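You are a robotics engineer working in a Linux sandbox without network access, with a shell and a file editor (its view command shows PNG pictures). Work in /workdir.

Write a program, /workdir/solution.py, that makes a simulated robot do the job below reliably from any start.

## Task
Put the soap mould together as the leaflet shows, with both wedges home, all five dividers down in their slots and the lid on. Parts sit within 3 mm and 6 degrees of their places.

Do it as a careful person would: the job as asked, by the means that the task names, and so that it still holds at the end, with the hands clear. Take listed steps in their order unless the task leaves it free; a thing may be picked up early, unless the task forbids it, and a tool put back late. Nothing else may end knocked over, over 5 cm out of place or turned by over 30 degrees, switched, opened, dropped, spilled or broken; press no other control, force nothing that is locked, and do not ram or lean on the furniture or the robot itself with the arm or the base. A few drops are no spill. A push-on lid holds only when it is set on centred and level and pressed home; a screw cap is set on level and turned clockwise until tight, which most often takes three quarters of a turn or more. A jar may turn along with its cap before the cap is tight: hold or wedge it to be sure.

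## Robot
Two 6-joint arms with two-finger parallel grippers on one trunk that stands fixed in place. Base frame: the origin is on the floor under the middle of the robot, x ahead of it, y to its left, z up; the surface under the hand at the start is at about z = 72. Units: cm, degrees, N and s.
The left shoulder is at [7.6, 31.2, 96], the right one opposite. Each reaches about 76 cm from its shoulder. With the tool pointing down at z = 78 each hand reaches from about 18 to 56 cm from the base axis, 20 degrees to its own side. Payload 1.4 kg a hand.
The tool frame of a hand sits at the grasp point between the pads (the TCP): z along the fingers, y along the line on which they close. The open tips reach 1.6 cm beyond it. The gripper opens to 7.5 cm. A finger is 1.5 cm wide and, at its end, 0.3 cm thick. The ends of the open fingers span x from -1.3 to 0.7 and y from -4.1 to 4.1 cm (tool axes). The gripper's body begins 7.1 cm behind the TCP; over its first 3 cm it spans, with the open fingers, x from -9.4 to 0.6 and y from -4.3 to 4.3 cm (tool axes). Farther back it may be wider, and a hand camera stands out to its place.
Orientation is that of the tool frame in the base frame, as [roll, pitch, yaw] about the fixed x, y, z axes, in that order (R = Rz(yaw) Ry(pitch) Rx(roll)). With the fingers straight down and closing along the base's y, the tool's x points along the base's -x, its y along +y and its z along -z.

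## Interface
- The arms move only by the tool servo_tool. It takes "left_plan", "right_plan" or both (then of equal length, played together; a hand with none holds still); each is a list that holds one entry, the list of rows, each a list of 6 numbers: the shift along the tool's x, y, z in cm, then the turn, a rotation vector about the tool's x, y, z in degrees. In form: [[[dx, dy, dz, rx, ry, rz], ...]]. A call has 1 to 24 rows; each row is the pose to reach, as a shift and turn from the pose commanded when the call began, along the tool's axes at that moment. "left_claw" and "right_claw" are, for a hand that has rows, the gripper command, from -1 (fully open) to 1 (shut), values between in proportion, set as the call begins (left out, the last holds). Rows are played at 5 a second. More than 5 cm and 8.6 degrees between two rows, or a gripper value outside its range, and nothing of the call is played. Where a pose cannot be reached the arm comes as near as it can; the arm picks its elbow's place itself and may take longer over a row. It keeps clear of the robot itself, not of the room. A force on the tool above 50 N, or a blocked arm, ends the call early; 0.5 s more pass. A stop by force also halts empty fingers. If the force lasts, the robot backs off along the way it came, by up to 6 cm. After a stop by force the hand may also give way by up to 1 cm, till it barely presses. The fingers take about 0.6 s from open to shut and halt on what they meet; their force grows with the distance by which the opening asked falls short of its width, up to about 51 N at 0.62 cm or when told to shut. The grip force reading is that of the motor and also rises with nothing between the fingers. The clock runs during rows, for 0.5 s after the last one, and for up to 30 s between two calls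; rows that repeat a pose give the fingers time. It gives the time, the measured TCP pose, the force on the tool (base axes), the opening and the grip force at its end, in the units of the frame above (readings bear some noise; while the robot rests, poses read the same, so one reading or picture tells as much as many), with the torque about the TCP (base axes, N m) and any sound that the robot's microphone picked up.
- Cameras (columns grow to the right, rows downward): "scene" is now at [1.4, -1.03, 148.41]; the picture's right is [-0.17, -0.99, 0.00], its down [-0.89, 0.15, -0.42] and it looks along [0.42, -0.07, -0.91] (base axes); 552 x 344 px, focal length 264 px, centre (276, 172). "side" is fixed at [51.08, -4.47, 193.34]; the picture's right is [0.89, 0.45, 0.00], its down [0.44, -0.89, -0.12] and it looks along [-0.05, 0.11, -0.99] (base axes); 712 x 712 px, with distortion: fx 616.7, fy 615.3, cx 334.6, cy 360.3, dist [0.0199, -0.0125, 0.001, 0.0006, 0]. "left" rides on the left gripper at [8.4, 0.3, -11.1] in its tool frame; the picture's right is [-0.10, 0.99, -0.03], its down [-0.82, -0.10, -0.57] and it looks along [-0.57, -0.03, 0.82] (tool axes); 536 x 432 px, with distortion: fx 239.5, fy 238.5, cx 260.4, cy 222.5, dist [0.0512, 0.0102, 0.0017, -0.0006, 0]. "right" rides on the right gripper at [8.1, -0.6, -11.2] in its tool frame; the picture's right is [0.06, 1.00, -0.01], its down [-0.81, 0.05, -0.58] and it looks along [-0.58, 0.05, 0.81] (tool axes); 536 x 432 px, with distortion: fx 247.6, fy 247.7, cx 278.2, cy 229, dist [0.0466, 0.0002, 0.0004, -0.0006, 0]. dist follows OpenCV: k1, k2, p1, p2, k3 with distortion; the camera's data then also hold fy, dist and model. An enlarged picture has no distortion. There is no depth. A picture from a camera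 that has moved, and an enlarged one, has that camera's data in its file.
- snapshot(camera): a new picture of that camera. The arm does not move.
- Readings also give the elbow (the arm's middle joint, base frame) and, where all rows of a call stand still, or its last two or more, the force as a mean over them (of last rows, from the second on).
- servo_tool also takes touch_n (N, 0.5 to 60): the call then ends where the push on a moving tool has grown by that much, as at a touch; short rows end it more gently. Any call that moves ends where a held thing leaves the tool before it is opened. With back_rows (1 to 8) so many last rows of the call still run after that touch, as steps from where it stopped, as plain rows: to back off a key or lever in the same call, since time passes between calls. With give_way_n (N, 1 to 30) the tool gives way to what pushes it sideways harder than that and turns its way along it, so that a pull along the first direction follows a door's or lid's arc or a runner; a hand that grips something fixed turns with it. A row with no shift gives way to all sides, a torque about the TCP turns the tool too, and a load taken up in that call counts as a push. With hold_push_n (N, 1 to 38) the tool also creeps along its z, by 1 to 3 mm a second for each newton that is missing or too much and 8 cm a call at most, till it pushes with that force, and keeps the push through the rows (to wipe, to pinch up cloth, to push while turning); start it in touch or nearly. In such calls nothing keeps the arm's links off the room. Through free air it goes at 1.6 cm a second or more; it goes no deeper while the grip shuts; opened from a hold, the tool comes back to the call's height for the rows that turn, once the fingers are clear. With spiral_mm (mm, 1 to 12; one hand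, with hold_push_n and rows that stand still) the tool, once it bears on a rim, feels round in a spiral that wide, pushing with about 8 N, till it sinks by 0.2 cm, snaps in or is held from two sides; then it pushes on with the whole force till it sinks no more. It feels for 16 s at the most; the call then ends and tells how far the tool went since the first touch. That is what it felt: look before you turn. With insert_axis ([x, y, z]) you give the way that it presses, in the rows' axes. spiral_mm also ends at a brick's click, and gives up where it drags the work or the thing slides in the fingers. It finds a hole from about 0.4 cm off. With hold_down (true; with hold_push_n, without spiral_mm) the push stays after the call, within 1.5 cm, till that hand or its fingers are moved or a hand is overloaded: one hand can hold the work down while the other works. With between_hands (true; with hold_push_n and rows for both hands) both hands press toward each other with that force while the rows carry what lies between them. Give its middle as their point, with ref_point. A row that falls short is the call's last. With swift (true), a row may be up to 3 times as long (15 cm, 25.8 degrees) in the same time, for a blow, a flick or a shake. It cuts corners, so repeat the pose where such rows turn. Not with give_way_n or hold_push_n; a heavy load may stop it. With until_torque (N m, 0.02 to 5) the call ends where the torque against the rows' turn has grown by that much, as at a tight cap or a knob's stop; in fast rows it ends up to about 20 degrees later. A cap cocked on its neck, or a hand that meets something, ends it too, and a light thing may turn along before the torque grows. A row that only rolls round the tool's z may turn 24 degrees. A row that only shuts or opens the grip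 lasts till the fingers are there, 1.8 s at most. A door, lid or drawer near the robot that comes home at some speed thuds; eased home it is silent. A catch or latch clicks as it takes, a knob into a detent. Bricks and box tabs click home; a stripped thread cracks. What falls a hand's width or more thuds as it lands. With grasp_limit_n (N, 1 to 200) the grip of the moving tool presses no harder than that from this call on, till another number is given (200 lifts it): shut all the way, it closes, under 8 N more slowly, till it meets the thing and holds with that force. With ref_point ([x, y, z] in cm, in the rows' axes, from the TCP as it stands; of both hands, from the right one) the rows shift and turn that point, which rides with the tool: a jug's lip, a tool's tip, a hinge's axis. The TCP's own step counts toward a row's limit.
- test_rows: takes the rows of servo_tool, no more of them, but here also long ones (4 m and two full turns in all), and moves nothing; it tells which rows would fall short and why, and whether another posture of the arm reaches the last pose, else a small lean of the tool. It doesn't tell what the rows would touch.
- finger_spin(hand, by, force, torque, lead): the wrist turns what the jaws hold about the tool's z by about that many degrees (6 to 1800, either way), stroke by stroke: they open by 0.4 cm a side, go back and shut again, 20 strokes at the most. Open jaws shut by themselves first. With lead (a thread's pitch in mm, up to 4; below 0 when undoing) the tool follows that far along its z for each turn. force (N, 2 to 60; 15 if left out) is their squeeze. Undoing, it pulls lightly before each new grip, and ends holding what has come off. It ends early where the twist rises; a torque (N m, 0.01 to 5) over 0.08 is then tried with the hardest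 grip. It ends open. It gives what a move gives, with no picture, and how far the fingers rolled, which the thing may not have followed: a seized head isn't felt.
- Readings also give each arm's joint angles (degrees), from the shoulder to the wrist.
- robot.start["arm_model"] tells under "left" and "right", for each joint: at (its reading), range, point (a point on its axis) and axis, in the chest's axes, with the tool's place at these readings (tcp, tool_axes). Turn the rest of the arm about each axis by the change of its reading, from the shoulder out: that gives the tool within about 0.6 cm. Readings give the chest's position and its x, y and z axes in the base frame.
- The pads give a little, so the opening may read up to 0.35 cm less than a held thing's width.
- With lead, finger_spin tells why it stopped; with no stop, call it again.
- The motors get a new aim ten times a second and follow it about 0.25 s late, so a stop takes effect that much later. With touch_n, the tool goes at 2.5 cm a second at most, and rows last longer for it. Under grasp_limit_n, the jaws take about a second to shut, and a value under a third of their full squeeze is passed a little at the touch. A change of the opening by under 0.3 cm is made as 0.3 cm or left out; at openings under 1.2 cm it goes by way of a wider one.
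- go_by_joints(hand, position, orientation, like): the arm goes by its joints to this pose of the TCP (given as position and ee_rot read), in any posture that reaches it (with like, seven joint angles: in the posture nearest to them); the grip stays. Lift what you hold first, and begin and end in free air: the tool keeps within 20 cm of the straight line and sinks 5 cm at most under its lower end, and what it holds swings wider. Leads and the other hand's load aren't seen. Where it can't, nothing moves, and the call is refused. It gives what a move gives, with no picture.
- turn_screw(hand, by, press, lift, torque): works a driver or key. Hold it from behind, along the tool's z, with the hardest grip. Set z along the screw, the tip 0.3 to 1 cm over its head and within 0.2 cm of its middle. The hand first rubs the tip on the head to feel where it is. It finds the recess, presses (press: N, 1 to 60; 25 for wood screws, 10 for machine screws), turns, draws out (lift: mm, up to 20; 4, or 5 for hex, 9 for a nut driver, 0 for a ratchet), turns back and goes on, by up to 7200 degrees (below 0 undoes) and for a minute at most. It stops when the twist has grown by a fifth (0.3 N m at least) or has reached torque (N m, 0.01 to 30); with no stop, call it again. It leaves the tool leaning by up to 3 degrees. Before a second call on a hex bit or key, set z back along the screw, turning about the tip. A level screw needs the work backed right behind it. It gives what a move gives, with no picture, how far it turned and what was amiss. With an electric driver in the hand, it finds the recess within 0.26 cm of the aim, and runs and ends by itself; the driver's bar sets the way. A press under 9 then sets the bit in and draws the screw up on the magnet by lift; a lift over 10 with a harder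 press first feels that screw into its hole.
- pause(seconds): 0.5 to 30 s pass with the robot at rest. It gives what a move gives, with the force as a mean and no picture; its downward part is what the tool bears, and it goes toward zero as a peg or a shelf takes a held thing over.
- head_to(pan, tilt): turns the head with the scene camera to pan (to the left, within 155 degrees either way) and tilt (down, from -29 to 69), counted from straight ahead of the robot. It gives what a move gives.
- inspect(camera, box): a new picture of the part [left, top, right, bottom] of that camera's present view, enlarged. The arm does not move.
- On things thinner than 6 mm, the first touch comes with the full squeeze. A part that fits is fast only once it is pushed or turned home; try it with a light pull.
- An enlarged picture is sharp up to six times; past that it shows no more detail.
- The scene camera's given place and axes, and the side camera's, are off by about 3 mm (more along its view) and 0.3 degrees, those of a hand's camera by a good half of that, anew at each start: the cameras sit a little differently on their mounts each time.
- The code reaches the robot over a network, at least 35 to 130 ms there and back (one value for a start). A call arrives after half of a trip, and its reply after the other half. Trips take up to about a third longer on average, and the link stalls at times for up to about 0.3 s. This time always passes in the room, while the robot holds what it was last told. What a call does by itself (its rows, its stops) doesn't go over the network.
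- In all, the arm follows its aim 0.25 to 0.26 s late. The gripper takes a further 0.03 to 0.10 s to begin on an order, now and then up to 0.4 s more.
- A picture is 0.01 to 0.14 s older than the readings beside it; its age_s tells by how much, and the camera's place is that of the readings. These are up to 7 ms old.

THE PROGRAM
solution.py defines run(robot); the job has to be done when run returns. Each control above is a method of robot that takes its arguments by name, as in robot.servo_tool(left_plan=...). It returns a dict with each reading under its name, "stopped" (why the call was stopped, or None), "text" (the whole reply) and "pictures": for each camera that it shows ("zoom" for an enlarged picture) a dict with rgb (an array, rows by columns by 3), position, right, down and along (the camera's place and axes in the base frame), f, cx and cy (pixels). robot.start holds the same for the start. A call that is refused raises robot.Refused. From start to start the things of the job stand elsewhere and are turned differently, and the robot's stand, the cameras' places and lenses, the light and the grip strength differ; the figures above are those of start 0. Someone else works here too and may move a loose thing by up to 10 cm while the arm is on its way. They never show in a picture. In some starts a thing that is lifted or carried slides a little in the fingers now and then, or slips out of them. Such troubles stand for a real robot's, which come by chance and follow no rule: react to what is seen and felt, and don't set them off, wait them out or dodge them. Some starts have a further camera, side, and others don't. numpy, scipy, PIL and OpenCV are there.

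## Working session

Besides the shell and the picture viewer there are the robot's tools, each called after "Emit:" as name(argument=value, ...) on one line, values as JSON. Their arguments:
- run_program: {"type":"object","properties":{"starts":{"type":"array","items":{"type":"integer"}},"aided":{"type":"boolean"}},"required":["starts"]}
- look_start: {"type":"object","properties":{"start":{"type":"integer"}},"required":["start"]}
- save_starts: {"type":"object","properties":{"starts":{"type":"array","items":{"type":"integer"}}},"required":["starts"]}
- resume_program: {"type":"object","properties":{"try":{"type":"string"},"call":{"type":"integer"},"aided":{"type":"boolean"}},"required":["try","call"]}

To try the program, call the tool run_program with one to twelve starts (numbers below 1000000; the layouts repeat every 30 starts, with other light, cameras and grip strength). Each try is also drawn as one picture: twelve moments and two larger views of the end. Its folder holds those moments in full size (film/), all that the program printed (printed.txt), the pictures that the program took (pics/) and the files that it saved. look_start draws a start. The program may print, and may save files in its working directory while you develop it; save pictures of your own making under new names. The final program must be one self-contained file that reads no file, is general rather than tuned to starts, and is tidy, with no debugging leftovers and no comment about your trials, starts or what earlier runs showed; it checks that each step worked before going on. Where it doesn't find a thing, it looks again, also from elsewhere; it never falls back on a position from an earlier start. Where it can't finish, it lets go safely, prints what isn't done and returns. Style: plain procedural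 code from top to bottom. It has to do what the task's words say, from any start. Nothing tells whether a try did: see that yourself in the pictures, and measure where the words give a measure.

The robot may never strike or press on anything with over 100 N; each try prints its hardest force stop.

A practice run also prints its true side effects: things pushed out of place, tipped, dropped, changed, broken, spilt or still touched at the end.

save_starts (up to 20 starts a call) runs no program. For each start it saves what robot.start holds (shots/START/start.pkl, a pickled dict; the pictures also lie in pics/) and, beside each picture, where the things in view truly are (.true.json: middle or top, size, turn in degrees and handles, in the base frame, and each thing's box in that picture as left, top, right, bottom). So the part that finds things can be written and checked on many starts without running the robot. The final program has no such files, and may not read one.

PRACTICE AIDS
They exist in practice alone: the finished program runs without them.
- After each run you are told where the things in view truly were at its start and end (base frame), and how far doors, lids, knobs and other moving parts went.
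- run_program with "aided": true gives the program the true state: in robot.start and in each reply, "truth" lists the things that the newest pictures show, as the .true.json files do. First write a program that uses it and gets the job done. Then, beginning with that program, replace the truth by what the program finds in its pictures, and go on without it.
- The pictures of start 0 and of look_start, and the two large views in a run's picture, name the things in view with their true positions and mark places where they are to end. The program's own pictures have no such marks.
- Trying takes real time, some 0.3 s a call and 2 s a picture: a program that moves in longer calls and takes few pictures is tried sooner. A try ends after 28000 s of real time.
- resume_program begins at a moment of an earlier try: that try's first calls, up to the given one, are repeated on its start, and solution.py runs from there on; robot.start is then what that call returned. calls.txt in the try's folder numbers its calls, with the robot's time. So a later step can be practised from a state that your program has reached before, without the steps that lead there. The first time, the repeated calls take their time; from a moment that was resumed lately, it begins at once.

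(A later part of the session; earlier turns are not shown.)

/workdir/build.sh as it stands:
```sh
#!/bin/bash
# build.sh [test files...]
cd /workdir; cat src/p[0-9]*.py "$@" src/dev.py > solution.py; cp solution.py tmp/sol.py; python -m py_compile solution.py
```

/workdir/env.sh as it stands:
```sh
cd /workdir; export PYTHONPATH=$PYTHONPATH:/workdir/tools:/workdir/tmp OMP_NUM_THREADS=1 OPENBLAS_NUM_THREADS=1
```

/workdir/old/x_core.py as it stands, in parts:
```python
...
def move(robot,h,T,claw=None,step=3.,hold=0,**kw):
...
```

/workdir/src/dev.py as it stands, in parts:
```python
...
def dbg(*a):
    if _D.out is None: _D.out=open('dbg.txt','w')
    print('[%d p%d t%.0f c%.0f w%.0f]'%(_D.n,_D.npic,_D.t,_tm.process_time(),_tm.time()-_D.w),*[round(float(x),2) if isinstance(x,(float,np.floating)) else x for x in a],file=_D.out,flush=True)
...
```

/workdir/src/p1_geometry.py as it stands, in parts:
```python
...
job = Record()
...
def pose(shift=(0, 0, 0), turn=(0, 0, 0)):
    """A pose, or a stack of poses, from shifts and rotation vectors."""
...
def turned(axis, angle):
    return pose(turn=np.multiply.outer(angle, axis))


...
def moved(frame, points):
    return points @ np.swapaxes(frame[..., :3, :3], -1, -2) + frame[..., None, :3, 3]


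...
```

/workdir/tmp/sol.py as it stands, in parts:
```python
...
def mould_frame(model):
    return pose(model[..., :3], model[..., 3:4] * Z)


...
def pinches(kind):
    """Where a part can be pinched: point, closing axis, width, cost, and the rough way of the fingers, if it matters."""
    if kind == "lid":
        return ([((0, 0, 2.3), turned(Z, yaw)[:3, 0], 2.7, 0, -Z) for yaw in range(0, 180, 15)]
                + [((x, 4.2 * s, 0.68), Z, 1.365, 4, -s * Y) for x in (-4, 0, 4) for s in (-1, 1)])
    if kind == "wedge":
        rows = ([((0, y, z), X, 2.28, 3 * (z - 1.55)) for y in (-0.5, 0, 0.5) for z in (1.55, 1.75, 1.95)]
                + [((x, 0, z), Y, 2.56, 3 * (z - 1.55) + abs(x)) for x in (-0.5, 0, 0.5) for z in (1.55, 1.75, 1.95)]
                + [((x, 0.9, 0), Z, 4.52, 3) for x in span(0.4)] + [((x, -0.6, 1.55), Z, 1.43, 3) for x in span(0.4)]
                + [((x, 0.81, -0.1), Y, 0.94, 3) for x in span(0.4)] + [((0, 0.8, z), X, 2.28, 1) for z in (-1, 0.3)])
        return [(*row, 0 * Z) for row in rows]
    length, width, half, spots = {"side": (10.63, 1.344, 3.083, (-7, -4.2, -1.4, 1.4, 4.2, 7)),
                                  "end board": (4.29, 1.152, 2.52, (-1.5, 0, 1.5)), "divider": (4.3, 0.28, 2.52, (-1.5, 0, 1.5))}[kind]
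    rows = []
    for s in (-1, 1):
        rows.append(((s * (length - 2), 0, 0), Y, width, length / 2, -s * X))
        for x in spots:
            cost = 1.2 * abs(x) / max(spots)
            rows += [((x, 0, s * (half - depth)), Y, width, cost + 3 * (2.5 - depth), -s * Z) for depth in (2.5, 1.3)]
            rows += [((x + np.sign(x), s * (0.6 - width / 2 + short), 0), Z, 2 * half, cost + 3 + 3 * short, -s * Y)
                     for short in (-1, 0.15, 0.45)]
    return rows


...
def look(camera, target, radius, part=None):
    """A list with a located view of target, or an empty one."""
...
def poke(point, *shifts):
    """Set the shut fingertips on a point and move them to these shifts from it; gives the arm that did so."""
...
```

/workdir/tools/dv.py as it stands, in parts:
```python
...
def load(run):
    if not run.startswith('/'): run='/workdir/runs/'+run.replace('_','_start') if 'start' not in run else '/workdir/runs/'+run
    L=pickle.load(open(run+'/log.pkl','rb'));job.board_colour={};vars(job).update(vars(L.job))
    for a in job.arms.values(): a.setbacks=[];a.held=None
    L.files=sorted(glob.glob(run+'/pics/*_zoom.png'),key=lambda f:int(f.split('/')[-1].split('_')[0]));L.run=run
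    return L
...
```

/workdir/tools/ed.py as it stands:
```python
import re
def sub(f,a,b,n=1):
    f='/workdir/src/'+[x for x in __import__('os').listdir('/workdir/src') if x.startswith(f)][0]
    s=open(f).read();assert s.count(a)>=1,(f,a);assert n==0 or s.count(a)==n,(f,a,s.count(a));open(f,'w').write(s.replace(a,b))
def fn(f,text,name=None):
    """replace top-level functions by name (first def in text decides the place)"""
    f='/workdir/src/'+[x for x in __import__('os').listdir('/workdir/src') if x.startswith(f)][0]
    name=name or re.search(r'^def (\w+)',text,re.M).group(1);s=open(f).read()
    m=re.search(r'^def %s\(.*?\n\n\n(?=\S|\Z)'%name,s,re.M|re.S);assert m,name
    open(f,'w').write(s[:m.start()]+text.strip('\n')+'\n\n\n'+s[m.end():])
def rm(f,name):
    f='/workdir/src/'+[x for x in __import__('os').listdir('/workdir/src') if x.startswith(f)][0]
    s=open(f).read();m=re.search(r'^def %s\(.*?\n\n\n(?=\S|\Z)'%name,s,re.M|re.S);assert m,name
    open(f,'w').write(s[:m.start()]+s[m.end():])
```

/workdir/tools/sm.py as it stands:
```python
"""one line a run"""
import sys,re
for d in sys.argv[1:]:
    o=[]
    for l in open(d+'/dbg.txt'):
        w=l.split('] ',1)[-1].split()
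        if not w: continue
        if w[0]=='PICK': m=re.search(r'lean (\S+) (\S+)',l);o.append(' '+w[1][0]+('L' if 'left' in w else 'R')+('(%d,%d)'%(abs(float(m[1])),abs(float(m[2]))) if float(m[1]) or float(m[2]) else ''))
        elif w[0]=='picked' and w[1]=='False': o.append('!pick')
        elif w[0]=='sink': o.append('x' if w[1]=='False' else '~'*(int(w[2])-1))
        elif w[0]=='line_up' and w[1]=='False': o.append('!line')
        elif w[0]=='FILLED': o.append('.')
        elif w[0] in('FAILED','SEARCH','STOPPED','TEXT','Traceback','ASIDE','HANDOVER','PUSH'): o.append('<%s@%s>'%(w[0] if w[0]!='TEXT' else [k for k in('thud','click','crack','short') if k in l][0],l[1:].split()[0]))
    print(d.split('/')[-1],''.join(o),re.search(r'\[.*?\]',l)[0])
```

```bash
    high, rim, *inner = [pose(shift * goal.pose[:3, 1] + height * Z) @ tipped(goal.pose, move.put_lean) for shift, height in goal.way]
    rim, inner[-1] = raised(rim, abs(move.put_lean) / 100), raised(inner[-1], min(abs(move.put_lean) / 35, 0.75))
    tolerance = np.array(TOLERANCES[part.kind]) * (1 if len(inner) > 1 or goal.in_mould else 2)
    if not travel(arm, raised(high, 1.2) @ inv(arm.hold)) or not line_up(arm, part, high, np.repeat([0.45, 2.5], 3)):
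        return False
    if not glide(arm, raised(high, min(rim[2, 3] + 0.8 - high[2, 3], 0)) @ inv(arm.hold)):
        return False
    for attempt in range(4):
        aside = pose(attempt * 0.04 * job.rng.normal(size=3) * [1, 1, 0])
        if not (arm.held and line_up(arm, part, aside @ rim, tolerance, attempt == 0)):
            return False
        if all(arm.held and sink(arm, aside @ frame, frame is inner[-1]) for frame in inner):
            if move.put_lean or not goal.in_mould or not observe(arm, part) or is_seated(part, goal, (0.5, 0.4 + 0.1 * attempt, 7)):
                return True
        rise(arm, raised(arm.aim, (rim @ inv(arm.hold) - arm.aim)[2, 3]))
    return False


def release(move):
    """Let go and back off; a side that went in leaning is pushed upright with the lower finger."""
    arm, part = move.arm, move.part
    offset, opening = straddle(inv(arm.hold), move.width, move.put_lean)
    arm.held = None
    grip(arm, opening + 0.9)
    if move.put_lean:
        part.pose = move.station.pose
        push = np.sign(move.put_lean) * np.cross(Z, part.pose[:3, 0])
        upright = part.pose @ offset
        upright = raised(upright, max(0, part.pose[2, 3] + 0.3 - moved(upright, hand_points(opening + 0.9))[:, 2].min()))
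        glide(arm, pose(0.6 * push) @ upright, speed=0.3)
        glide(arm, pose((0.6 - np.clip(lag(arm) @ push, -0.6, 0)) * push) @ upright, upright, speed=0.3)
    rise(arm, raised(arm.aim, 6), 1.3)


def hand_over(move):
    """Pass the held part to the other hand."""
    giver, taker, part, meeting = move.arm, other_arm(move.arm), move.part, move.station
    back = pose(-7 * Z)
    if not travel(giver, meeting.pose @ inv(giver.hold)):
        return
    if track(part, [photograph(giver.name, part.pose[:3, 3], 14)]):
        giver.hold = inv(tool_now(giver)) @ part.pose
    if travel(taker, part.pose @ meeting.next_grasp @ back, meeting.next_width + 2):
        for distance in (4.5, 0):
            taker.sag = taker.sag + 0.6 * (taker.command - taker.sag - taker.joints)
            track(part, [photograph(taker.name, part.pose[:3, 3], 14)])
            arrived = glide(taker, part.pose @ meeting.next_grasp @ pose(-distance * Z), speed=0.7)
        if arrived and norm(lag(taker)) < 1.5:
            grip(taker, 0, 10)
            grip(taker, 0)
        if abs(taker.opening - meeting.next_width) < min(0.6, 0.6 * meeting.next_width):
            giver.held, taker.held, taker.hold = None, part, inv(meeting.next_grasp)
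        empty = giver if taker.held else taker
        grip(empty, max(empty.opening, meeting.next_width) + 1.5)
        glide(empty, empty.aim @ back)
    park(giver if taker.held else taker)


def poke(point, *shifts):
    """Set the shut fingertips on a point and move them to these shifts from it; gives the arm that did so."""
    count = 3000
    leans = job.rng.normal(size=(count, 3)) * [25, 25, 0]
    tools = pose(point, leans) @ turned(X, 180) @ turned(Z, job.rng.uniform(0, 360, count)) @ pose(-1.6 * Z)
    ends = pose(shifts[-1] * [1, 1, 0]) @ tools
    points = hand_points(0)[::3]
    points = points[points[:, 2] < 0.3]
    heights = ndimage.maximum_filter(height_map(scenery()), 5)
    gap = np.minimum(headroom(heights, moved(tools, points)), headroom(heights, moved(ends, points)))
    costs = np.array([effort(arm, raised(tools, 4)) + effort(arm, tools) + effort(arm, ends) for arm in job.arms.values()])
    costs += np.where(gap > 0.2, 20 * (1 + tools[:, 2, 2]), np.inf)
    hand, best = np.unravel_index(costs.argmin(), costs.shape)
    arm = list(job.arms.values())[hand]
    park(other_arm(arm))
    if costs.min() < np.inf and travel(arm, raised(tools[best], 4), 0):
        for height in (2, 1):
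            glide(arm, raised(tools[best], height), speed=0.7)
            arm.sag = arm.sag + 0.6 * (arm.command - arm.sag - arm.joints)
            look(arm.name, point, 11)
        glide(arm, *(pose(shifts) @ tools[best]), speed=0.5)
        rise(arm, raised(ends[best], 5))
    return arm


def press(part):
    """Push home a part that stands proud in its place."""
    rim = moved(part.pose, job.shapes[part.kind].rim)
    top = rim[rim[:, 2] > rim[:, 2].max() - 0.3].mean(0)
    return poke(top, -(5 if part.kind == "wedge" else 2) * Z)


def drag(part):
    """Slide a part that can't be grasped toward where it can, under a fingertip."""
    room, shape = room_around(part), job.shapes[part.kind]
    shifts = job.rng.uniform(-9, 9, (60, 3)) * [1, 1, 0]
    way = pose(np.linspace(0.1, 1, 10)[:, None, None] * shifts) @ part.pose
    blocked = np.maximum(-0.3 - headroom(room.heights, moved(way, shape.rim[:150])), 0).clip(0, 1).sum(0)
    costs = grasp_costs(job.grasps[part.kind], way[-1], room)[0].min((1, 2))
    far = norm(moved(mould_frame(job.model), way[-1, :, :3, 3])[:, :2] - (40, 0), axis=1)
    shift = shifts[np.argmin(np.minimum(costs, 25) + 10 * blocked + far)]
    skin, facing = moved(part.pose, shape.skin), shape.facing @ part.pose[2, :3]
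    top = skin[facing > facing.max() - 0.05].mean(0)
    return poke(top, -1.3 * Z, shift - 1.3 * Z)


E
cat > src/p9c_job.py <<'E'
# ---------------------------------------------------------------- the job

def open_places():
    return [place for place in job.places if not any(part.place is place for part in job.parts)]


def holder():
    return next((arm for arm in job.arms.values() if arm.held), None)


def carry(move, place):
    """Bring the held part to a station, planning anew where that fails; tells whether it was set down."""
    part = move.part
    for attempt in range(8):
        if move.station.next_grasp is not None:
            hand_over(move)
        elif insert(move):
            release(move)
            return True
        elif move.arm.held:
            move.arm.setbacks.append(move.station.pose @ move.grasp)
            observe(move.arm, part)
            review([view for camera in ("scene", *job.arms) for view in look(camera, 4 * Z, 14, part)], 4 * Z, 14)
        if not holder():
            return False
        go_on = attempt < 5 and open_places()[0] is place
        move = (go_on and plan(part, place)) or plan(part, None)
        if not move:
            break
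    put_down(holder())
    return False


def put_down(arm):
    """Lower the held part, however it sits in the hand, onto the free front of the board and let go."""
    part = arm.held
    rim = moved(part.pose, job.shapes[part.kind].rim)
    tool = pose((0, -15.5, 0) - np.append(part.pose[:2, 3], rim[:, 2].min())) @ tool_now(arm)
    if effort(arm, tool) < np.inf:
        travel(arm, raised(tool, 4))
    gap = headroom(height_map(scenery(part)), moved(part.pose, job.shapes[part.kind].rim))
    glide(arm, raised(arm.aim, -max(gap, 0) - 0.3), speed=0.7)
    release(Record(arm=arm, part=part, width=arm.opening, put_lean=0))


def next_move(place):
    """The best move toward filling the place; the part that was begun with comes first."""
    loose = [part for part in job.parts if part.kind == place.kind and not part.place]
    for parts in ([part for part in loose if part is place.part], [part for part in loose if part is not place.part]):
        moves = [move for move in (plan(part, place) for part in parts) if move]
        if moves:
            return min(moves, key=lambda move: move.cost)
        if parts and on_base(parts[0]):
            break
    return None


def on_base(part):
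    return (np.abs(moved(part.pose, job.shapes[part.kind].rim)[:, :2]) < (12, 9)).all(1).any()


def work_on(place):
    """One step toward filling the place, and a look at what came of it."""
    loose = [part for part in job.parts if part.kind == place.kind and not part.place]
    if not loose:
        search(np.array(STORES[place.kind], float), place.kind)
        return
    part = min(loose, key=lambda part: norm(part.pose[:3, 3] - place.pose[:3, 3]))
    calm = True
    if place.tries % 2 == 0 and is_seated(part, place, (0.4, 1.5, 6)) and place.kind not in ("side", "lid"):
        arm = press(part)
    else:
        move = next_move(place)
        if move:
            part = place.part = move.part
            park(other_arm(move.arm))
            calm = carry(move, place) if pick(move) else True
            arm = max(job.arms.values(), key=lambda arm: np.abs(arm.joints - arm.park).max())
        else:
            arm = drag(part)
    if not (calm and observe(arm, part)):
        forget(part)
        search(part.pose[:3, 3], part.kind)
        place.part = next((part for part in job.parts[::-1] if part.kind == place.kind), None)


def run(robot):
    start_job(robot)
    if not find_board():
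        print("Not done: the work board with the mould's base wasn't found.")
        return
    find_parts(survey())
    job.places, job.grasps = make_places(), {kind: grasp_set(kind) for kind in COUNTS}
    while open_places() and open_places()[0].tries < 12:
        place = open_places()[0]
        place.tries += 1
        work_on(place)
        for part in job.parts:
            part.place = part.place or next((place for place in open_places() if is_seated(part, place)), None)
    park_both()
    if open_places():
        print("Not done, not in place:", ", ".join(place.kind for place in open_places()))
E
cat > tmp/e2.py <<'E'
from ed import *
sub('p1','from scipy.spatial import ConvexHull','from scipy.spatial import ConvexHull, KDTree')
sub('p2','SLAB_TOP, FLOOR_TOP, POST_TOP, WALL_TOP, SKIRT = 1.44, 2.586, 4.46, 7.61, 0.55','SLAB_TOP, FLOOR_TOP, POST_TOP, SKIRT = 1.44, 2.586, 4.46, 0.55')
fn('p7','''
def take_readings(reply):
    """Tells whether the hands still have what they held."""
    kept = True
    for arm in job.arms.values():
        arm.joints = inverse(arm, read_pose(reply, arm.name))
        arm.opening = reply[arm.name + "_opening"]
        if arm.held:
            arm.held.pose = tool_now(arm) @ arm.hold
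            if arm.opening < 0.1:
                arm.held, kept = None, False
    return kept


def other_arm(arm):
    return job.arms["left" if arm.name == "right" else "right"]
''')
sub('p7','''        take_readings(reply)
        if reply["stopped"] or "out of reach" in reply["text"]:
            arm.command, arm.aim, arm.in_step = arm.joints + arm.sag, tool_now(arm), False
            return False
        arm.command = chunk[-1]
''','''        kept, arm.command = take_readings(reply), chunk[-1]
        if reply["stopped"] or "out of reach" in reply["text"]:
            arm.command, arm.in_step, kept = arm.joints + (0 if reply["stopped"] else arm.sag), False, False
        if not kept:
            arm.aim = tool_now(arm)
            return False
''')
sub('p7','''    heights = ndimage.maximum_filter(height_map(scenery(arm.held)), 17)
''','''    other = other_arm(arm)
    heights = ndimage.maximum_filter(height_map(scenery(arm.held, other.held)), 17)
    other_hand = KDTree(moved(tool_now(other), load_points(other, other.opening)))
''')
sub('p7','''    points = np.vstack([hand_points(arm.opening)[::4], hand_points(opening or arm.opening)[1::4]])
    if arm.held is not None:
        points = np.vstack([points, moved(arm.hold, job.shapes[arm.held.kind].rim[:150])])
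''','''    points = np.vstack([load_points(arm, arm.opening), hand_points(opening or arm.opening)[1::4]])
''')
sub('p7','''def travel(''','''def load_points(arm, opening):
    """Points on the hand and on what it holds, in the tool frame."""
    load = [moved(arm.hold, job.shapes[arm.held.kind].rim[:150])] if arm.held else []
    return np.vstack([hand_points(opening)[::4]] + load)


def travel(''')
sub('p7','''        gap = np.minimum((swept[..., 2] - heights[cells(swept)]).min(-1), 2 + near_body(arm, tools))
''','''        apart = other_hand.query(swept[:, :, ::9], distance_upper_bound=9)[0].min(-1)
        gap = np.min([headroom(heights, swept), 2 + near_body(arm, tools), apart - 6], 0)
''')
rm('p9a','headroom')
sub('p7','def hand_points(','''def headroom(heights, points):
    return (points[..., 2] - heights[cells(points)]).min(-1)


def hand_points(''')
sub('p8','gap = (points[..., 2] - ndimage.maximum_filter(height_map(scenery()), 31)[cells(points)]).min(1)','gap = headroom(ndimage.maximum_filter(height_map(scenery()), 31), points)')
sub('p8','def viewpoint(','''def park_both():
    for arm in job.arms.values():
        park(arm)


def viewpoint(''')
sub('p6','if best.quality < 0.45:','if best.quality < LEAST_QUALITY[kind]:')
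s=open('/workdir/src/dev.py').read()
s=s[:s.index("_wrap('insert'")]+'''_wrap('insert',lambda m:dbg(' INSERT',m.arm.name,m.put_lean,m.station.pose[:3,3]),lambda r,s,m:dbg(' insert',r,m.arm.opening,'hold',_rel(m.arm.hold@m.grasp,np.eye(4))))
_wrap('line_up',lambda *a:_D.npic,lambda r,s,a,p,g,*t:dbg(' line_up',r,_D.npic-s,_rel(p.pose,g) if a.held else _rel(tool_now(a),p.pose@g)))
_wrap('sink',lambda *a:_D.n,lambda r,s,a,*x:dbg(' sink',r,_D.n-s,lag(a)[2],_D.log[-1][2][a.name+'_wrist_force']))
_wrap('search',lambda c,k:dbg('SEARCH',k,c),lambda r,s,c,k:dbg(' missing',[k for k in COUNTS if missing(k)]))
_wrap('hunt',None,lambda r,s,k,v,*a:(dbg(' hunt',k,*([r.quality,r.pose[:3,3],r.pose[2,:3]] if r else []),[x.npic for x in v]),_snap(v)) if hasattr(job,'places') else 0)
_wrap('forget',lambda p:dbg(' forget',p.kind,p.pose[:3,3]))
_wrap('hand_over',lambda m:dbg('HANDOVER',m.arm.name,m.station.pose[:3,3],m.station.next_width),lambda r,s,m:dbg(' handed',[(a.name,a.held is not None,a.opening) for a in job.arms.values()]))
_wrap('poke',lambda p,*s:dbg('PUSH',p,s[-1]))
_is_seated=is_seated
def is_seated(part,place,*a):
    r=_is_seated(part,place,*a)
    if part.kind==place.kind and misfit(part,place)[0]<1.2: dbg('FILLED' if r and not a else ' misfit',part.kind,np.array(misfit(part,place)))
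    return r
'''
open('/workdir/src/dev.py','w').write(s)
E
python tmp/e2.py; sed -i 's/for pl in places()/for pl in make_places()/; s/m=min(M,key=lambda m:m.cost);o.append(show(m));/m=min(M,key=lambda m:m.cost);o.append(show(m)+("s" if m.part.kind[0] in "sed" and abs(m.grasp[2,3]+m.grasp[2,2])>1 else ""));/' tools/t_plan.py; ./build.sh && (python tools/t_plan.py runs/010_start{1,4,8,9,10,12,14,15} > tmp/pa.txt & python tools/t_plan.py runs/010_start{16,18,19,20} runs/009_start{0,2,11,13} > tmp/pb.txt; wait; cat tmp/pa.txt tmp/pb.txt | sed 's/\[w[^]]*\]//g')
```

```text
      6   picked True 0.19
      9   picked True 0.2
_start1 sL3 sL1 eL8s eL21>Hs eR1 wL34>H wR7 wL42>H wR28>H wR5 dR5 dR7 dR6 dR8s dR8s lR1 16s
_start4 sR14(30,6) sR7(12,0) eR11s eL22>Hs eR0 wR19>0 wR5 wL21>0 wR6 dR5 dR8s dR8s dR8s dR8s lR0 15s
_start8 sL13(0,36) sL8(12,0) eL8s eL16>H eR1 wL5 wL24>0 wR6 dR3 dR4 dR8s dR8s dR8s lR1 10s
_start9 sR2 sR1 eR4 eR11s wR5 wR23>0 wR6 dR8 dR8s dR9s dR11s dR12s lR0 10s
start10 sL1 sL1 eL8s eL20>Hs eR1 wL40>H wL27>0 wL9 wL43>H wL28>0 wL11 dR3 dR4 dR8s dR6 dR8s lR1 20s
start12 sL6(0,12) sL3 eL8s eL14s wL5 wL25>H wR5 dR3 dR4 dR3 dR3 dR8s lR1 10s
start14 sR17(30,18) sR8(24,0) eR11s eR11s wR38>H wL24>0 wR5 wR43>H wL26>0 wR5 dR2 dR3 dR4 dR8s dR8s lR1 21s
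start15 sR20(42,24) sR13(30,0) eR11s eL22>Hs eR1 wR4 wL26>0 wR4 dR3 dR5 dR8s dR8s dR8s lR1 11s
start16 sL2 sL1 eL8s eL11s wL26>0 wL6 wL40>H wL26>0 wL7 dR5 dR9s dR8s dR8s dR5 lR0 16s
start18 sL16(18,36) sL14(30,18) eL8s eL15s wL33>H wL21>0 wL5 wL41>H wL26>0 wL8 dR6 dR3 dR8s dR8s dR8s lR1 20s
start19 sL9(0,18) sL6 eL8s eL22>Hs eR0 wL27>0 wL6 wL39>H wL26>0 wR7 dR8 dR8s dR8s dR8s dR8s lR0 16s
start20 sL10(0,30) sL3 eL8s eL15>H eR1 wL5 wL28>H wR6 dR1 dR2 dR3 dR8s dR8s lR1 11s
_start0 sL7(0,18) sL4(6,0) eL8s eL12s wL6 wR34>H wL21>0 wL7 dR5 dR4 dR7 dR8s dR8s lR1 13s
_start2 sL3 sL2 eL8s eL9s wL4 wL45>H wL21>0 wL4 dL7 dL12s dR15s dR12s dR11s lNONE 25s
start11 sL25(30,42) sR17(36,0) eL10s eL21>Hs eR1 wR38>H wL24>0 wR6 wL39>H wL24>0 wR6 dR4 dR6 dR6 dR7 dR8s lR2 19s
start13 sL16(12,42) sL10(24,0) eL9s eL21>Hs eR1 wL5 wL38>H wR24>H wR4 dR10 dR10s dR9s dR9s dR9s lNONE 14s
```

```bash
. /workdir/env.sh; cd /workdir; cat > tmp/e3.py <<'E'
from ed import *
sub('p9a','for depth in (2.5, 1.3)]','for depth in (2.5, 1.9, 1.3)]')
sub('p9a','''[((0, 0, 2.3), turned(Z, yaw)[:3, 0], 2.7, 0, -Z) for yaw in range(0, 180, 15)]''','''[((0, 0, z), turned(Z, yaw)[:3, 0], 2.7, 3 * (z - 2.3), -Z) for yaw in range(0, 180, 15) for z in (2.3, 2.8, 3.3)]''')
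E
python tmp/e3.py; ./build.sh; sed -i 's/+("s" if m.part.kind\[0\] in "sed" and abs(m.grasp\[2,3\]+m.grasp\[2,2\])>1 else "")/+(":%.1f"%abs(m.grasp[2,3]+m.grasp[2,2]) if m.part.kind[0] in "sedl" else "")/' tools/t_plan.py;  python tools/t_plan.py runs/009_start{2,13} runs/010_start{9,12} | sed 's/\[w[^]]*\]//g'; python - <<'E'
from dv import *
for r in('009_2','009_13'):
    L=load(r);job.parts=pickle.load(open('tmp/parts_%s.pkl'%r,'rb'));print(job.model[:4])
    for p in job.parts:
        if p.kind=='lid': print(p.pose[:3,3],(mould_frame(job.model)@p.pose)[:3,3])
import json,glob
for i in range(30):
    T=[t for f in glob.glob('shots/%d/pics/*.true.json'%i) for t in (lambda j:j if isinstance(j,list) else j.get('things',[]))(json.load(open(f)))]
    l=[t['centre'] for t in T if 'lid' in t['name'] and 'mould' in t['name']];b=[t['centre'] for t in T if t['name']=='mould base']
    if l: print(i,l[0],'%.0f'%np.hypot(l[0][0]-6,abs(l[0][1])-30),end=' | ')
E
```

```text
_start2 sL3:0.6 sL2:0.6 eL4:0.7 eL5:0.7 wL4 wL45>H wL21>0 wL4 dL7:0.7 dL10:0.7 dR15:0.7 dR12:0.7 dR11:0.7 lR14:3.5 23s
start13 sL16(12,42):0.6 sL10(24,0):0.6 eL6:0.6 eL17>H:0.6 eR1:0.0 wL5 wL38>H wR24>H wR4 dR10:0.0 dR7:0.6 dR6:0.6 dR6:0.6 dR6:0.6 lR7:2.9 13s
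_start9 sR2:0.6 sR1:0.6 eR4:0.0 eR8:0.6 wR5 wR23>0 wR6 dR7:0.6 dR7:0.6 dR8:0.6 dR9:0.6 dR12:1.2 lR0:2.3 10s
start12 sL6(0,12):0.6 sL3:0.6 eL5:0.7 eL14:0.7 wL5 wL25>H wR5 dR3:0.0 dR4:0.0 dR3:0.0 dR3:0.0 dR5:0.7 lR1:2.4 10s
[ 58.59  14.16  71.11 -76.7 ]
[20.32  5.37 -0.03] [68.49 -4.38 71.09]
[ 62.33  -2.42  76.25 -87.54]
[26.06  9.78  0.02] [ 73.22 -28.04  76.27]
0 [64.1, -35.1, 75.1] 58 | 1 [66.8, -20.9, 70.7] 61 | 2 [67.5, -4.1, 73.4] 67 | 3 [62.7, -20.0, 72.9] 58 | 4 [54.0, -44.0, 70.5] 50 | 5 [65.7, -21.3, 72.0] 60 | 6 [53.6, -49.1, 79.7] 51 | 7 [68.1, -16.6, 72.6] 64 | 8 [55.3, -31.6, 76.5] 49 | 9 [42.3, -56.4, 72.2] 45 | 10 [53.2, -30.3, 75.1] 47 | 11 [67.0, -46.5, 77.5] 63 | 12 [58.3, -26.4, 75.8] 52 | 13 [73.2, -28.4, 78.1] 67 | 14 [60.7, -47.6, 73.4] 57 | 15 [64.4, -52.6, 71.5] 63 | 16 [51.9, -30.3, 73.7] 46 | 17 [77.8, -16.4, 73.9] 73 | 18 [60.4, -34.5, 71.1] 55 | 19 [48.0, -35.8, 72.2] 42 | 20 [61.4, -40.4, 71.0] 56 | 21 [55.4, -45.2, 74.0] 52 | 22 [70.8, -5.7, 73.3] 69 | 23 [62.7, -29.2, 77.2] 57 | 24 [58.6, -42.2, 76.8] 54 | 25 [68.3, -16.6, 72.4] 64 | 26 [62.8, -15.1, 69.6] 59 | 27 [69.3, -31.4, 78.1] 63 | 28 [65.2, -30.5, 71.3] 59 | 29 [53.7, -34.2, 71.8] 48 | 
```

```bash
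. /workdir/env.sh; cd /workdir; cat > tmp/e4.py <<'E'
from ed import *
sub('p9b','''def poke(point, *shifts):
    """Set the shut fingertips on a point and move them to these shifts from it; gives the arm that did so."""
    count = 3000
    leans = job.rng.normal(size=(count, 3)) * [25, 25, 0]
    tools = pose(point, leans) @''','''def poke(spots, *shifts):
    """Set the shut fingertips on one of the spots and move them to these shifts from it; gives the arm that did so."""
    count = 6000
    spots, leans = job.rng.choice(spots, count), job.rng.normal(size=(count, 3)) * [28, 28, 0]
    tools = pose(spots, leans) @''')
sub('p9b','20 * (1 + tools[:, 2, 2]), np.inf)','20 * (1 + tools[:, 2, 2]) + norm(spots - spots.mean(0) - shifts[-1] / 4, axis=1), np.inf)')
sub('p9b','look(arm.name, point, 11)','look(arm.name, spots[best], 11)')
sub('p9b','return poke(top, -(5','return poke([top], -(5')
sub('p9b','''    skin, facing = moved(part.pose, shape.skin), shape.facing @ part.pose[2, :3]
    top = skin[facing > facing.max() - 0.05].mean(0)
    return poke(top, -1.3 * Z, shift - 1.3 * Z)''','''    facing = shape.facing @ part.pose[2, :3]
    top = moved(part.pose, shape.skin[facing > facing.max() - 0.05])
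    return poke(0.75 * top + 0.25 * top.mean(0), -1.5 * Z, shift - 1.5 * Z)''')
sub('p9c','''        if move:
            part = place.part''','''        if move and not (place.kind == "lid" and place.tries == 1 and move.cost > 6):
            part = place.part''')
sub('dev',"dbg('PUSH',p,s[-1])","dbg('PUSH',p[0],s[-1])")
E
python tmp/e4.py; ./build.sh
```

```text
(no output)
```

Emit:
run_program(starts=[31,39,34,47], aided=true)

```text
start 31: the program ran to its end; ended at 914 s after 728 calls; force stops 0; side effects: none; picture: runs/016_start31/film.png
truly, at the start (base frame, cm): slotted side middle [46.5, 26.3, 72.2], turned 103.0 degrees; slotted side middle [40.9, 24.9, 72.2], turned 103.0 degrees; end board middle [29.6, 28.7, 71.6], turned 103.0 degrees; end board middle [30.8, 23.6, 71.6], turned 103.0 degrees; divider middle [39.3, -18.9, 71.6], turned 107.0 degrees; divider middle [40.6, -24.4, 71.6], turned 103.0 degrees; divider middle [41.1, -30.3, 71.6], turned 97.0 degrees; divider middle [42.4, -32.3, 71.6], turned 103.0 degrees; divider middle [43.3, -36.2, 71.6], turned 103.0 degrees; wedge middle [38.6, 16.2, 70.2], turned 168.0 degrees; wedge middle [34.3, 5.5, 70.2], turned 142.0 degrees; mould lid middle [66.8, -20.9, 70.7], turned -95.0 degrees; mould board middle [42.7, -1.9, 70.0], turned -77.0 degrees; mould base middle [48.4, -0.6, 71.3], turned -77.0 degrees; mould leaflet middle [62.5, 42.3, 81.1], turned -75.0 degrees
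truly, at the end (base frame, cm): slotted side middle [52.9, 0.4, 73.7], turned -77.0 degrees; slotted side middle [44.1, -1.6, 73.8], turned 103.0 degrees; end board middle [50.5, -9.2, 74.3], turned -77.0 degrees; end board middle [46.5, 8.0, 74.3], turned 103.0 degrees; divider middle [47.9, 2.2, 74.3], turned 103.0 degrees; divider middle [49.8, -6.0, 74.3], turned 103.0 degrees; divider middle [47.2, 4.9, 74.3], turned 103.0 degrees; divider middle [48.5, -0.6, 74.3], turned 103.0 degrees; divider middle [49.1, -3.3, 74.3], turned 103.0 degrees; wedge middle [40.6, 4.1, 72.9], turned -77.0 degrees; wedge middle [43.5, -8.1, 72.9], turned -77.0 degrees; mould lid middle [48.6, -0.6, 78.2], turned -77.0 degrees; mould leaflet middle [62.5, 42.3, 81.1], turned -75.0 degrees

start 39: the program ran to its end; ended at 601 s after 494 calls; force stops 0; side effects: none; picture: runs/016_start39/film.png
truly, at the start (base frame, cm): slotted side middle [54.3, 2.6, 73.3], turned 79.0 degrees; slotted side middle [48.6, 3.7, 73.3], turned 79.0 degrees; end board middle [39.8, 12.0, 72.7], turned 79.0 degrees; end board middle [38.6, 4.1, 72.7], turned 78.0 degrees; divider middle [28.9, -38.8, 72.7], turned 82.0 degrees; divider middle [27.6, -41.6, 72.7], turned 79.0 degrees; divider middle [28.1, -44.2, 72.7], turned 75.0 degrees; divider middle [25.9, -49.6, 72.7], turned 79.0 degrees; divider middle [25.1, -53.7, 72.7], turned 79.0 degrees; wedge middle [37.0, 0.1, 72.5], turned -101.0 degrees; wedge middle [42.4, -2.8, 70.9], turned -179.0 degrees; mould lid middle [42.3, -56.4, 72.2], turned 166.0 degrees; mould board middle [39.0, -21.7, 71.2], turned -101.0 degrees; mould base middle [44.8, -22.9, 72.5], turned -101.0 degrees; mould leaflet middle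 [73.6, 9.8, 82.4], turned -102.0 degrees; toothpaste tube middle [22.9, -71.1, 76.6], turned -154.0 degrees
truly, at the end (base frame, cm): slotted side middle [40.3, -21.9, 74.8], turned 79.0 degrees; slotted side middle [49.3, -23.7, 74.8], turned -101.0 degrees; end board middle [43.0, -31.6, 75.3], turned 79.0 degrees; end board middle [46.6, -14.1, 75.3], turned 79.0 degrees; divider middle [45.9, -17.3, 75.3], turned 79.0 degrees; divider middle [44.7, -22.9, 75.3], turned 78.0 degrees; divider middle [45.4, -20.1, 75.3], turned 78.0 degrees; divider middle [44.2, -25.6, 75.3], turned 79.0 degrees; divider middle [43.7, -28.4, 75.3], turned 79.0 degrees; wedge middle [39.5, -15.3, 73.9], turned -101.0 degrees; wedge middle [37.0, -27.9, 73.9], turned -101.0 degrees; mould lid middle [44.8, -22.8, 79.0], turned 79.0 degrees; mould base middle [44.7, -22.9, 72.5], turned -101.0 degrees; mould board middle [39.0, -21.7, 71.2], turned -101.0 degrees; toothpaste tube middle [22.9, -71.1, 76.6], turned -154.0 degrees

start 34: the program ran to its end; ended at 815 s after 672 calls; force stops 0; side effects: none; picture: runs/016_start34/film.png
truly, at the start (base frame, cm): slotted side middle [63.5, 5.9, 71.6], turned 78.0 degrees; slotted side middle [57.7, 7.1, 71.6], turned 78.0 degrees; end board middle [48.8, 15.7, 71.0], turned 78.0 degrees; end board middle [47.6, 10.4, 71.0], turned 78.0 degrees; divider middle [36.8, -36.1, 71.0], turned 74.0 degrees; divider middle [35.3, -38.8, 71.0], turned 78.0 degrees; divider middle [33.6, -41.4, 71.0], turned 78.0 degrees; divider middle [32.2, -45.3, 71.0], turned 91.0 degrees; divider middle [32.2, -49.4, 71.0], turned 70.0 degrees; wedge middle [40.9, -16.5, 69.2], turned -41.0 degrees; wedge middle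 [52.2, 4.3, 69.2], turned 165.0 degrees; mould lid middle [54.0, -44.0, 70.5], turned -175.0 degrees; mould board middle [47.4, -18.7, 69.5], turned -102.0 degrees; mould base middle [53.2, -20.0, 70.8], turned -102.0 degrees
truly, at the end (base frame, cm): slotted side middle [48.6, -19.1, 73.1], turned 77.0 degrees; slotted side middle [57.7, -21.1, 73.1], turned -103.0 degrees; end board middle [51.2, -29.0, 73.6], turned -103.0 degrees; end board middle [55.2, -11.2, 73.6], turned 77.0 degrees; divider middle [54.4, -14.4, 73.6], turned 77.0 degrees; divider middle [53.8, -17.3, 73.6], turned 77.0 degrees; divider middle [53.2, -20.1, 73.6], turned 77.0 degrees; divider middle [52.6, -22.9, 73.6], turned 77.0 degrees; divider middle [51.9, -25.8, 73.6], turned 77.0 degrees; wedge middle [47.9, -12.3, 72.2], turned -102.0 degrees; wedge middle [45.1, -24.9, 72.2], turned -103.0 degrees; mould lid middle [53.2, -20.1, 77.3], turned 78.0 degrees; cotton bud box middle [65.5, 30.7, 72.2], turned 80.0 degrees; mould board middle [47.4, -18.7, 69.5], turned -102.0 degrees; mould base middle [53.1, -20.1, 70.8], turned -103.0 degrees
truly, parts that move: brown carton back bottom flap turns from 90 (shut) to 0 (open) degrees: 0 at the start, 0 to 0 on the way, 0 at the end; brown carton back wall turns from 90 (shut) to 0 (open) degrees: 178 at the start, 178 to 178 on the way, 178 at the end

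start 47: the program ran to its end; ended at 1057 s after 849 calls; force stops 0; side effects: none; picture: runs/016_start47/film.png
truly, at the start (base frame, cm): slotted side middle [64.8, 35.8, 75.3], turned 96.0 degrees; slotted side middle [59.1, 35.2, 75.3], turned 96.0 degrees; end board middle [48.5, 40.3, 74.7], turned 96.0 degrees; end board middle [49.0, 35.1, 74.7], turned 96.0 degrees; divider middle [52.3, -9.2, 74.7], turned 96.0 degrees; divider middle [52.7, -13.1, 74.7], turned 96.0 degrees; divider middle [53.1, -17.1, 74.7], turned 96.0 degrees; divider middle [53.6, -19.1, 74.7], turned 94.0 degrees; divider middle [52.5, -23.8, 74.7], turned 110.0 degrees; wedge middle [52.5, 23.7, 74.4], turned -83.0 degrees; wedge middle [55.2, 31.1, 73.2], turned 96.0 degrees; mould lid middle [77.8, -16.4, 73.9], turned 25.0 degrees; cotton bud box middle [47.7, -43.5, 75.7], turned -42.0 degrees; roll-on deodorant middle [38.2, 63.6, 76.2], turned -75.0 degrees
truly, at the end (base frame, cm): slotted side middle [58.7, 8.8, 76.9], turned 96.0 degrees; slotted side middle [67.7, 9.7, 76.9], turned -84.0 degrees; end board middle [62.2, 17.9, 77.5], turned 96.0 degrees; end board middle [64.1, 0.5, 77.5], turned 96.0 degrees; divider middle [62.5, 14.7, 77.5], turned 96.0 degrees; divider middle [62.8, 12.0, 77.5], turned 96.0 degrees; divider middle [63.7, 3.7, 77.5], turned 96.0 degrees; divider middle [63.4, 6.5, 77.5], turned 96.0 degrees; divider middle [63.1, 9.2, 77.5], turned 96.0 degrees; wedge middle [56.1, 14.7, 76.0], turned -84.0 degrees; wedge middle [57.4, 2.3, 76.0], turned -84.0 degrees; mould lid middle [63.2, 9.3, 81.4], turned 96.0 degrees; cotton bud box middle [47.7, -43.5, 75.7], turned -42.0 degrees; roll-on deodorant middle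 [38.2, 63.6, 76.2], turned -75.0 degrees
truly, parts that move: brown carton left bottom flap turns from 90 (shut) to 0 (open) degrees: 0 at the start, 0 to 0 on the way, 0 at the end; brown carton back bottom flap turns from 90 (shut) to 0 (open) degrees: 0 at the start, 0 to 0 on the way, 0 at the end
```

```bash
. /workdir/env.sh; cd /workdir; python tools/sm.py runs/016_*; ls runs/016_start31 runs/016_start31/film; cat > tools/slides.py <<'E'
import sys,re,numpy as np
for d in sys.argv[1:]:
    o=[]
    for l in open(d+'/dbg.txt'):
        if 'PICK' in l: k=l.split('PICK ')[1][:3]
        if ' insert ' in l:
            v=np.array(l.split('hold [')[1].strip(']\n').split(),float)
            if abs(v[:3]).max()>.55 or abs(v[3:]).max()>3: o.append('%s@%s(%.1f,%.1f,%.0f)'%(k,l[1:].split()[0],v[0],v[2],v[4]))
    print(d[-9:],*o)
E
python tools/slides.py runs/016_*; grep -h "FILLED\|misfit" runs/016_*/dbg.txt | cut -d']' -f2 | tr -d '[' | sed 's/end board/end/' | awk '$1=="FILLED"{k=$2; n[k]++; a[k]=a[k]" "$3"/"$4} END{for(k in n) print k,a[k]}' | sed 's/0\././g'
```

```text
016_start31  sL(0,6)~. sL. eLx. eL eR. wL<short@259> wR!pick wR!pick wR wR wR. wL wR wR. dR<PUSH@527>. dR. dR. dR. dR. lR. [727 p317 t914 c157 w1405]
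016_start34  sR(30,6)~. sR(18,0)!line!pick sR(24,0)<STOPPED@117>!line. eR. eL eR. wR wR. wL wR. dRx. dR. dR. dRx. dR~~~. lR<STOPPED@623>!pick lR. [672 p302 t815 c121 w1330]
016_start39  sR. sR. eR. eR. wR. wL wR. dR. dR. dR. dR. dR. lR. [494 p224 t601 c98 w930]
016_start47  sL(6,30). sL(24,0). eL. eL. wL. wL wL wL. dL dL!pick dL!pick. dL. dR<PUSH@468>. dR!line<SEARCH@541> dL!line!pick. dR<HANDOVER@575>!line<HANDOVER@598> dL~~ dL~~. dR.<PUSH@776><PUSH@788> lR. [849 p373 t1057 c160 w1677]
runs/016_start31:
calls.txt
dbg.txt
film
film.png
log.pkl
pics
printed.txt
solution.py

runs/016_start31/film:
00_0s.png
01_25s.png
02_93s.png
03_120s.png
04_172s.png
05_217s.png
06_306s.png
07_386s.png
08_534s.png
09_665s.png
10_864s.png
11_914s.png
6_start31 wed@276(-0.0,-0.1,-3) div@617(0.2,0.1,-3)
6_start34 sid@90(0.1,2.0,5) sid@126(1.8,2.5,-41) sid@154(-1.0,0.0,-0) end@192(0.2,0.0,-1)
6_start39 wed@255(0.7,0.4,-1)
6_start47 sid@112(0.0,0.3,-4) end@190(-0.0,-0.1,-1) wed@221(-0.2,0.1,4) div@422(-0.8,-0.6,-0) div@592(-1.0,0.9,-19)
wedge  .1/.06 .19/.08 .09/.04 .15/.05 .1/. .04/.01 .02/.03 .01/.01
end  .05/.04 .05/.05 .04/.05 .02/.06 .06/. .04/.01 .04/.02 .18/.07
side  .09/.08 .03/.07 .01/.03 .05/.02 .06/. .02/. .03/.01 .12/.09
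divider  .06/.07 .1/.16 .1/.14 .01/.08 .12/.15 .06/.08 .09/.09 .06/.1 .12/.1 .06/.06 .11/. .06/. .13/.02 .08/.01 .05/.01 .28/.13 .09/. .26/.05 .16/.02 .31/.19 .19/.12
lid  .14/.1 .11/.07 .09/. .15/.05
```

```bash
. /workdir/env.sh; cd /workdir; ls; ls src tools runs | head -150; wc -l src/*.py; cat build.sh
```

```text
__pycache__
bak
build.sh
env.sh
old
pics
runs
shots
solution.py
src
start0
tmp
tools
runs:
003_start0
004_start0
004_start1
004_start10
005_start1
005_start10
006_start2
006_start3
007_start4
007_start6
008_start4
008_start6
009_start0
009_start1
009_start11
009_start13
009_start15
009_start17
009_start2
009_start27
009_start3
009_start5
009_start6
009_start7
010_start1
010_start10
010_start12
010_start14
010_start15
010_start16
010_start18
010_start19
010_start20
010_start4
010_start8
010_start9
011_start16
011_start9
012_start1
012_start10
012_start16
013_start16
013_start19
013_start9
014_start16
015_start31
015_start34
015_start39
015_start42
016_start31
016_start34
016_start39
016_start47

src:
dev.py
p1_geometry.py
p2_shapes.py
p3_kinematics.py
p4_calibration.py
p5_vision.py
p6_parts.py
p7_motion.py
p8_survey.py
p9a_planning.py
p9b_handling.py
p9c_job.py
t_rep.py
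t_self.py
t_survey.py

tools:
armfit.py
ba.py
ba_init.py
ba_run.py
ba_show.py
backlash.py
calls.py
colfit.py
colstat.py
common.py
d_hunt.py
dv.py
ed.py
fine.py
layouts.py
lg.sh
mont.py
r_hunt.py
rect.py
rel.py
slides.py
sm.py
summ.py
t_hunt.py
t_plan.py
topview.py
trk.py
v_hunt.py
   66 src/dev.py
   66 src/p1_geometry.py
  158 src/p2_shapes.py
   44 src/p3_kinematics.py
   70 src/p4_calibration.py
  217 src/p5_vision.py
  208 src/p6_parts.py
  194 src/p7_motion.py
  161 src/p8_survey.py
  257 src/p9a_planning.py
  294 src/p9b_handling.py
  102 src/p9c_job.py
   24 src/t_rep.py
   19 src/t_self.py
    7 src/t_survey.py
 1887 total
#!/bin/bash
# build.sh [test files...]
cd /workdir; cat src/p[0-9]*.py "$@" src/dev.py > solution.py; cp solution.py tmp/sol.py; python -m py_compile solution.py
```

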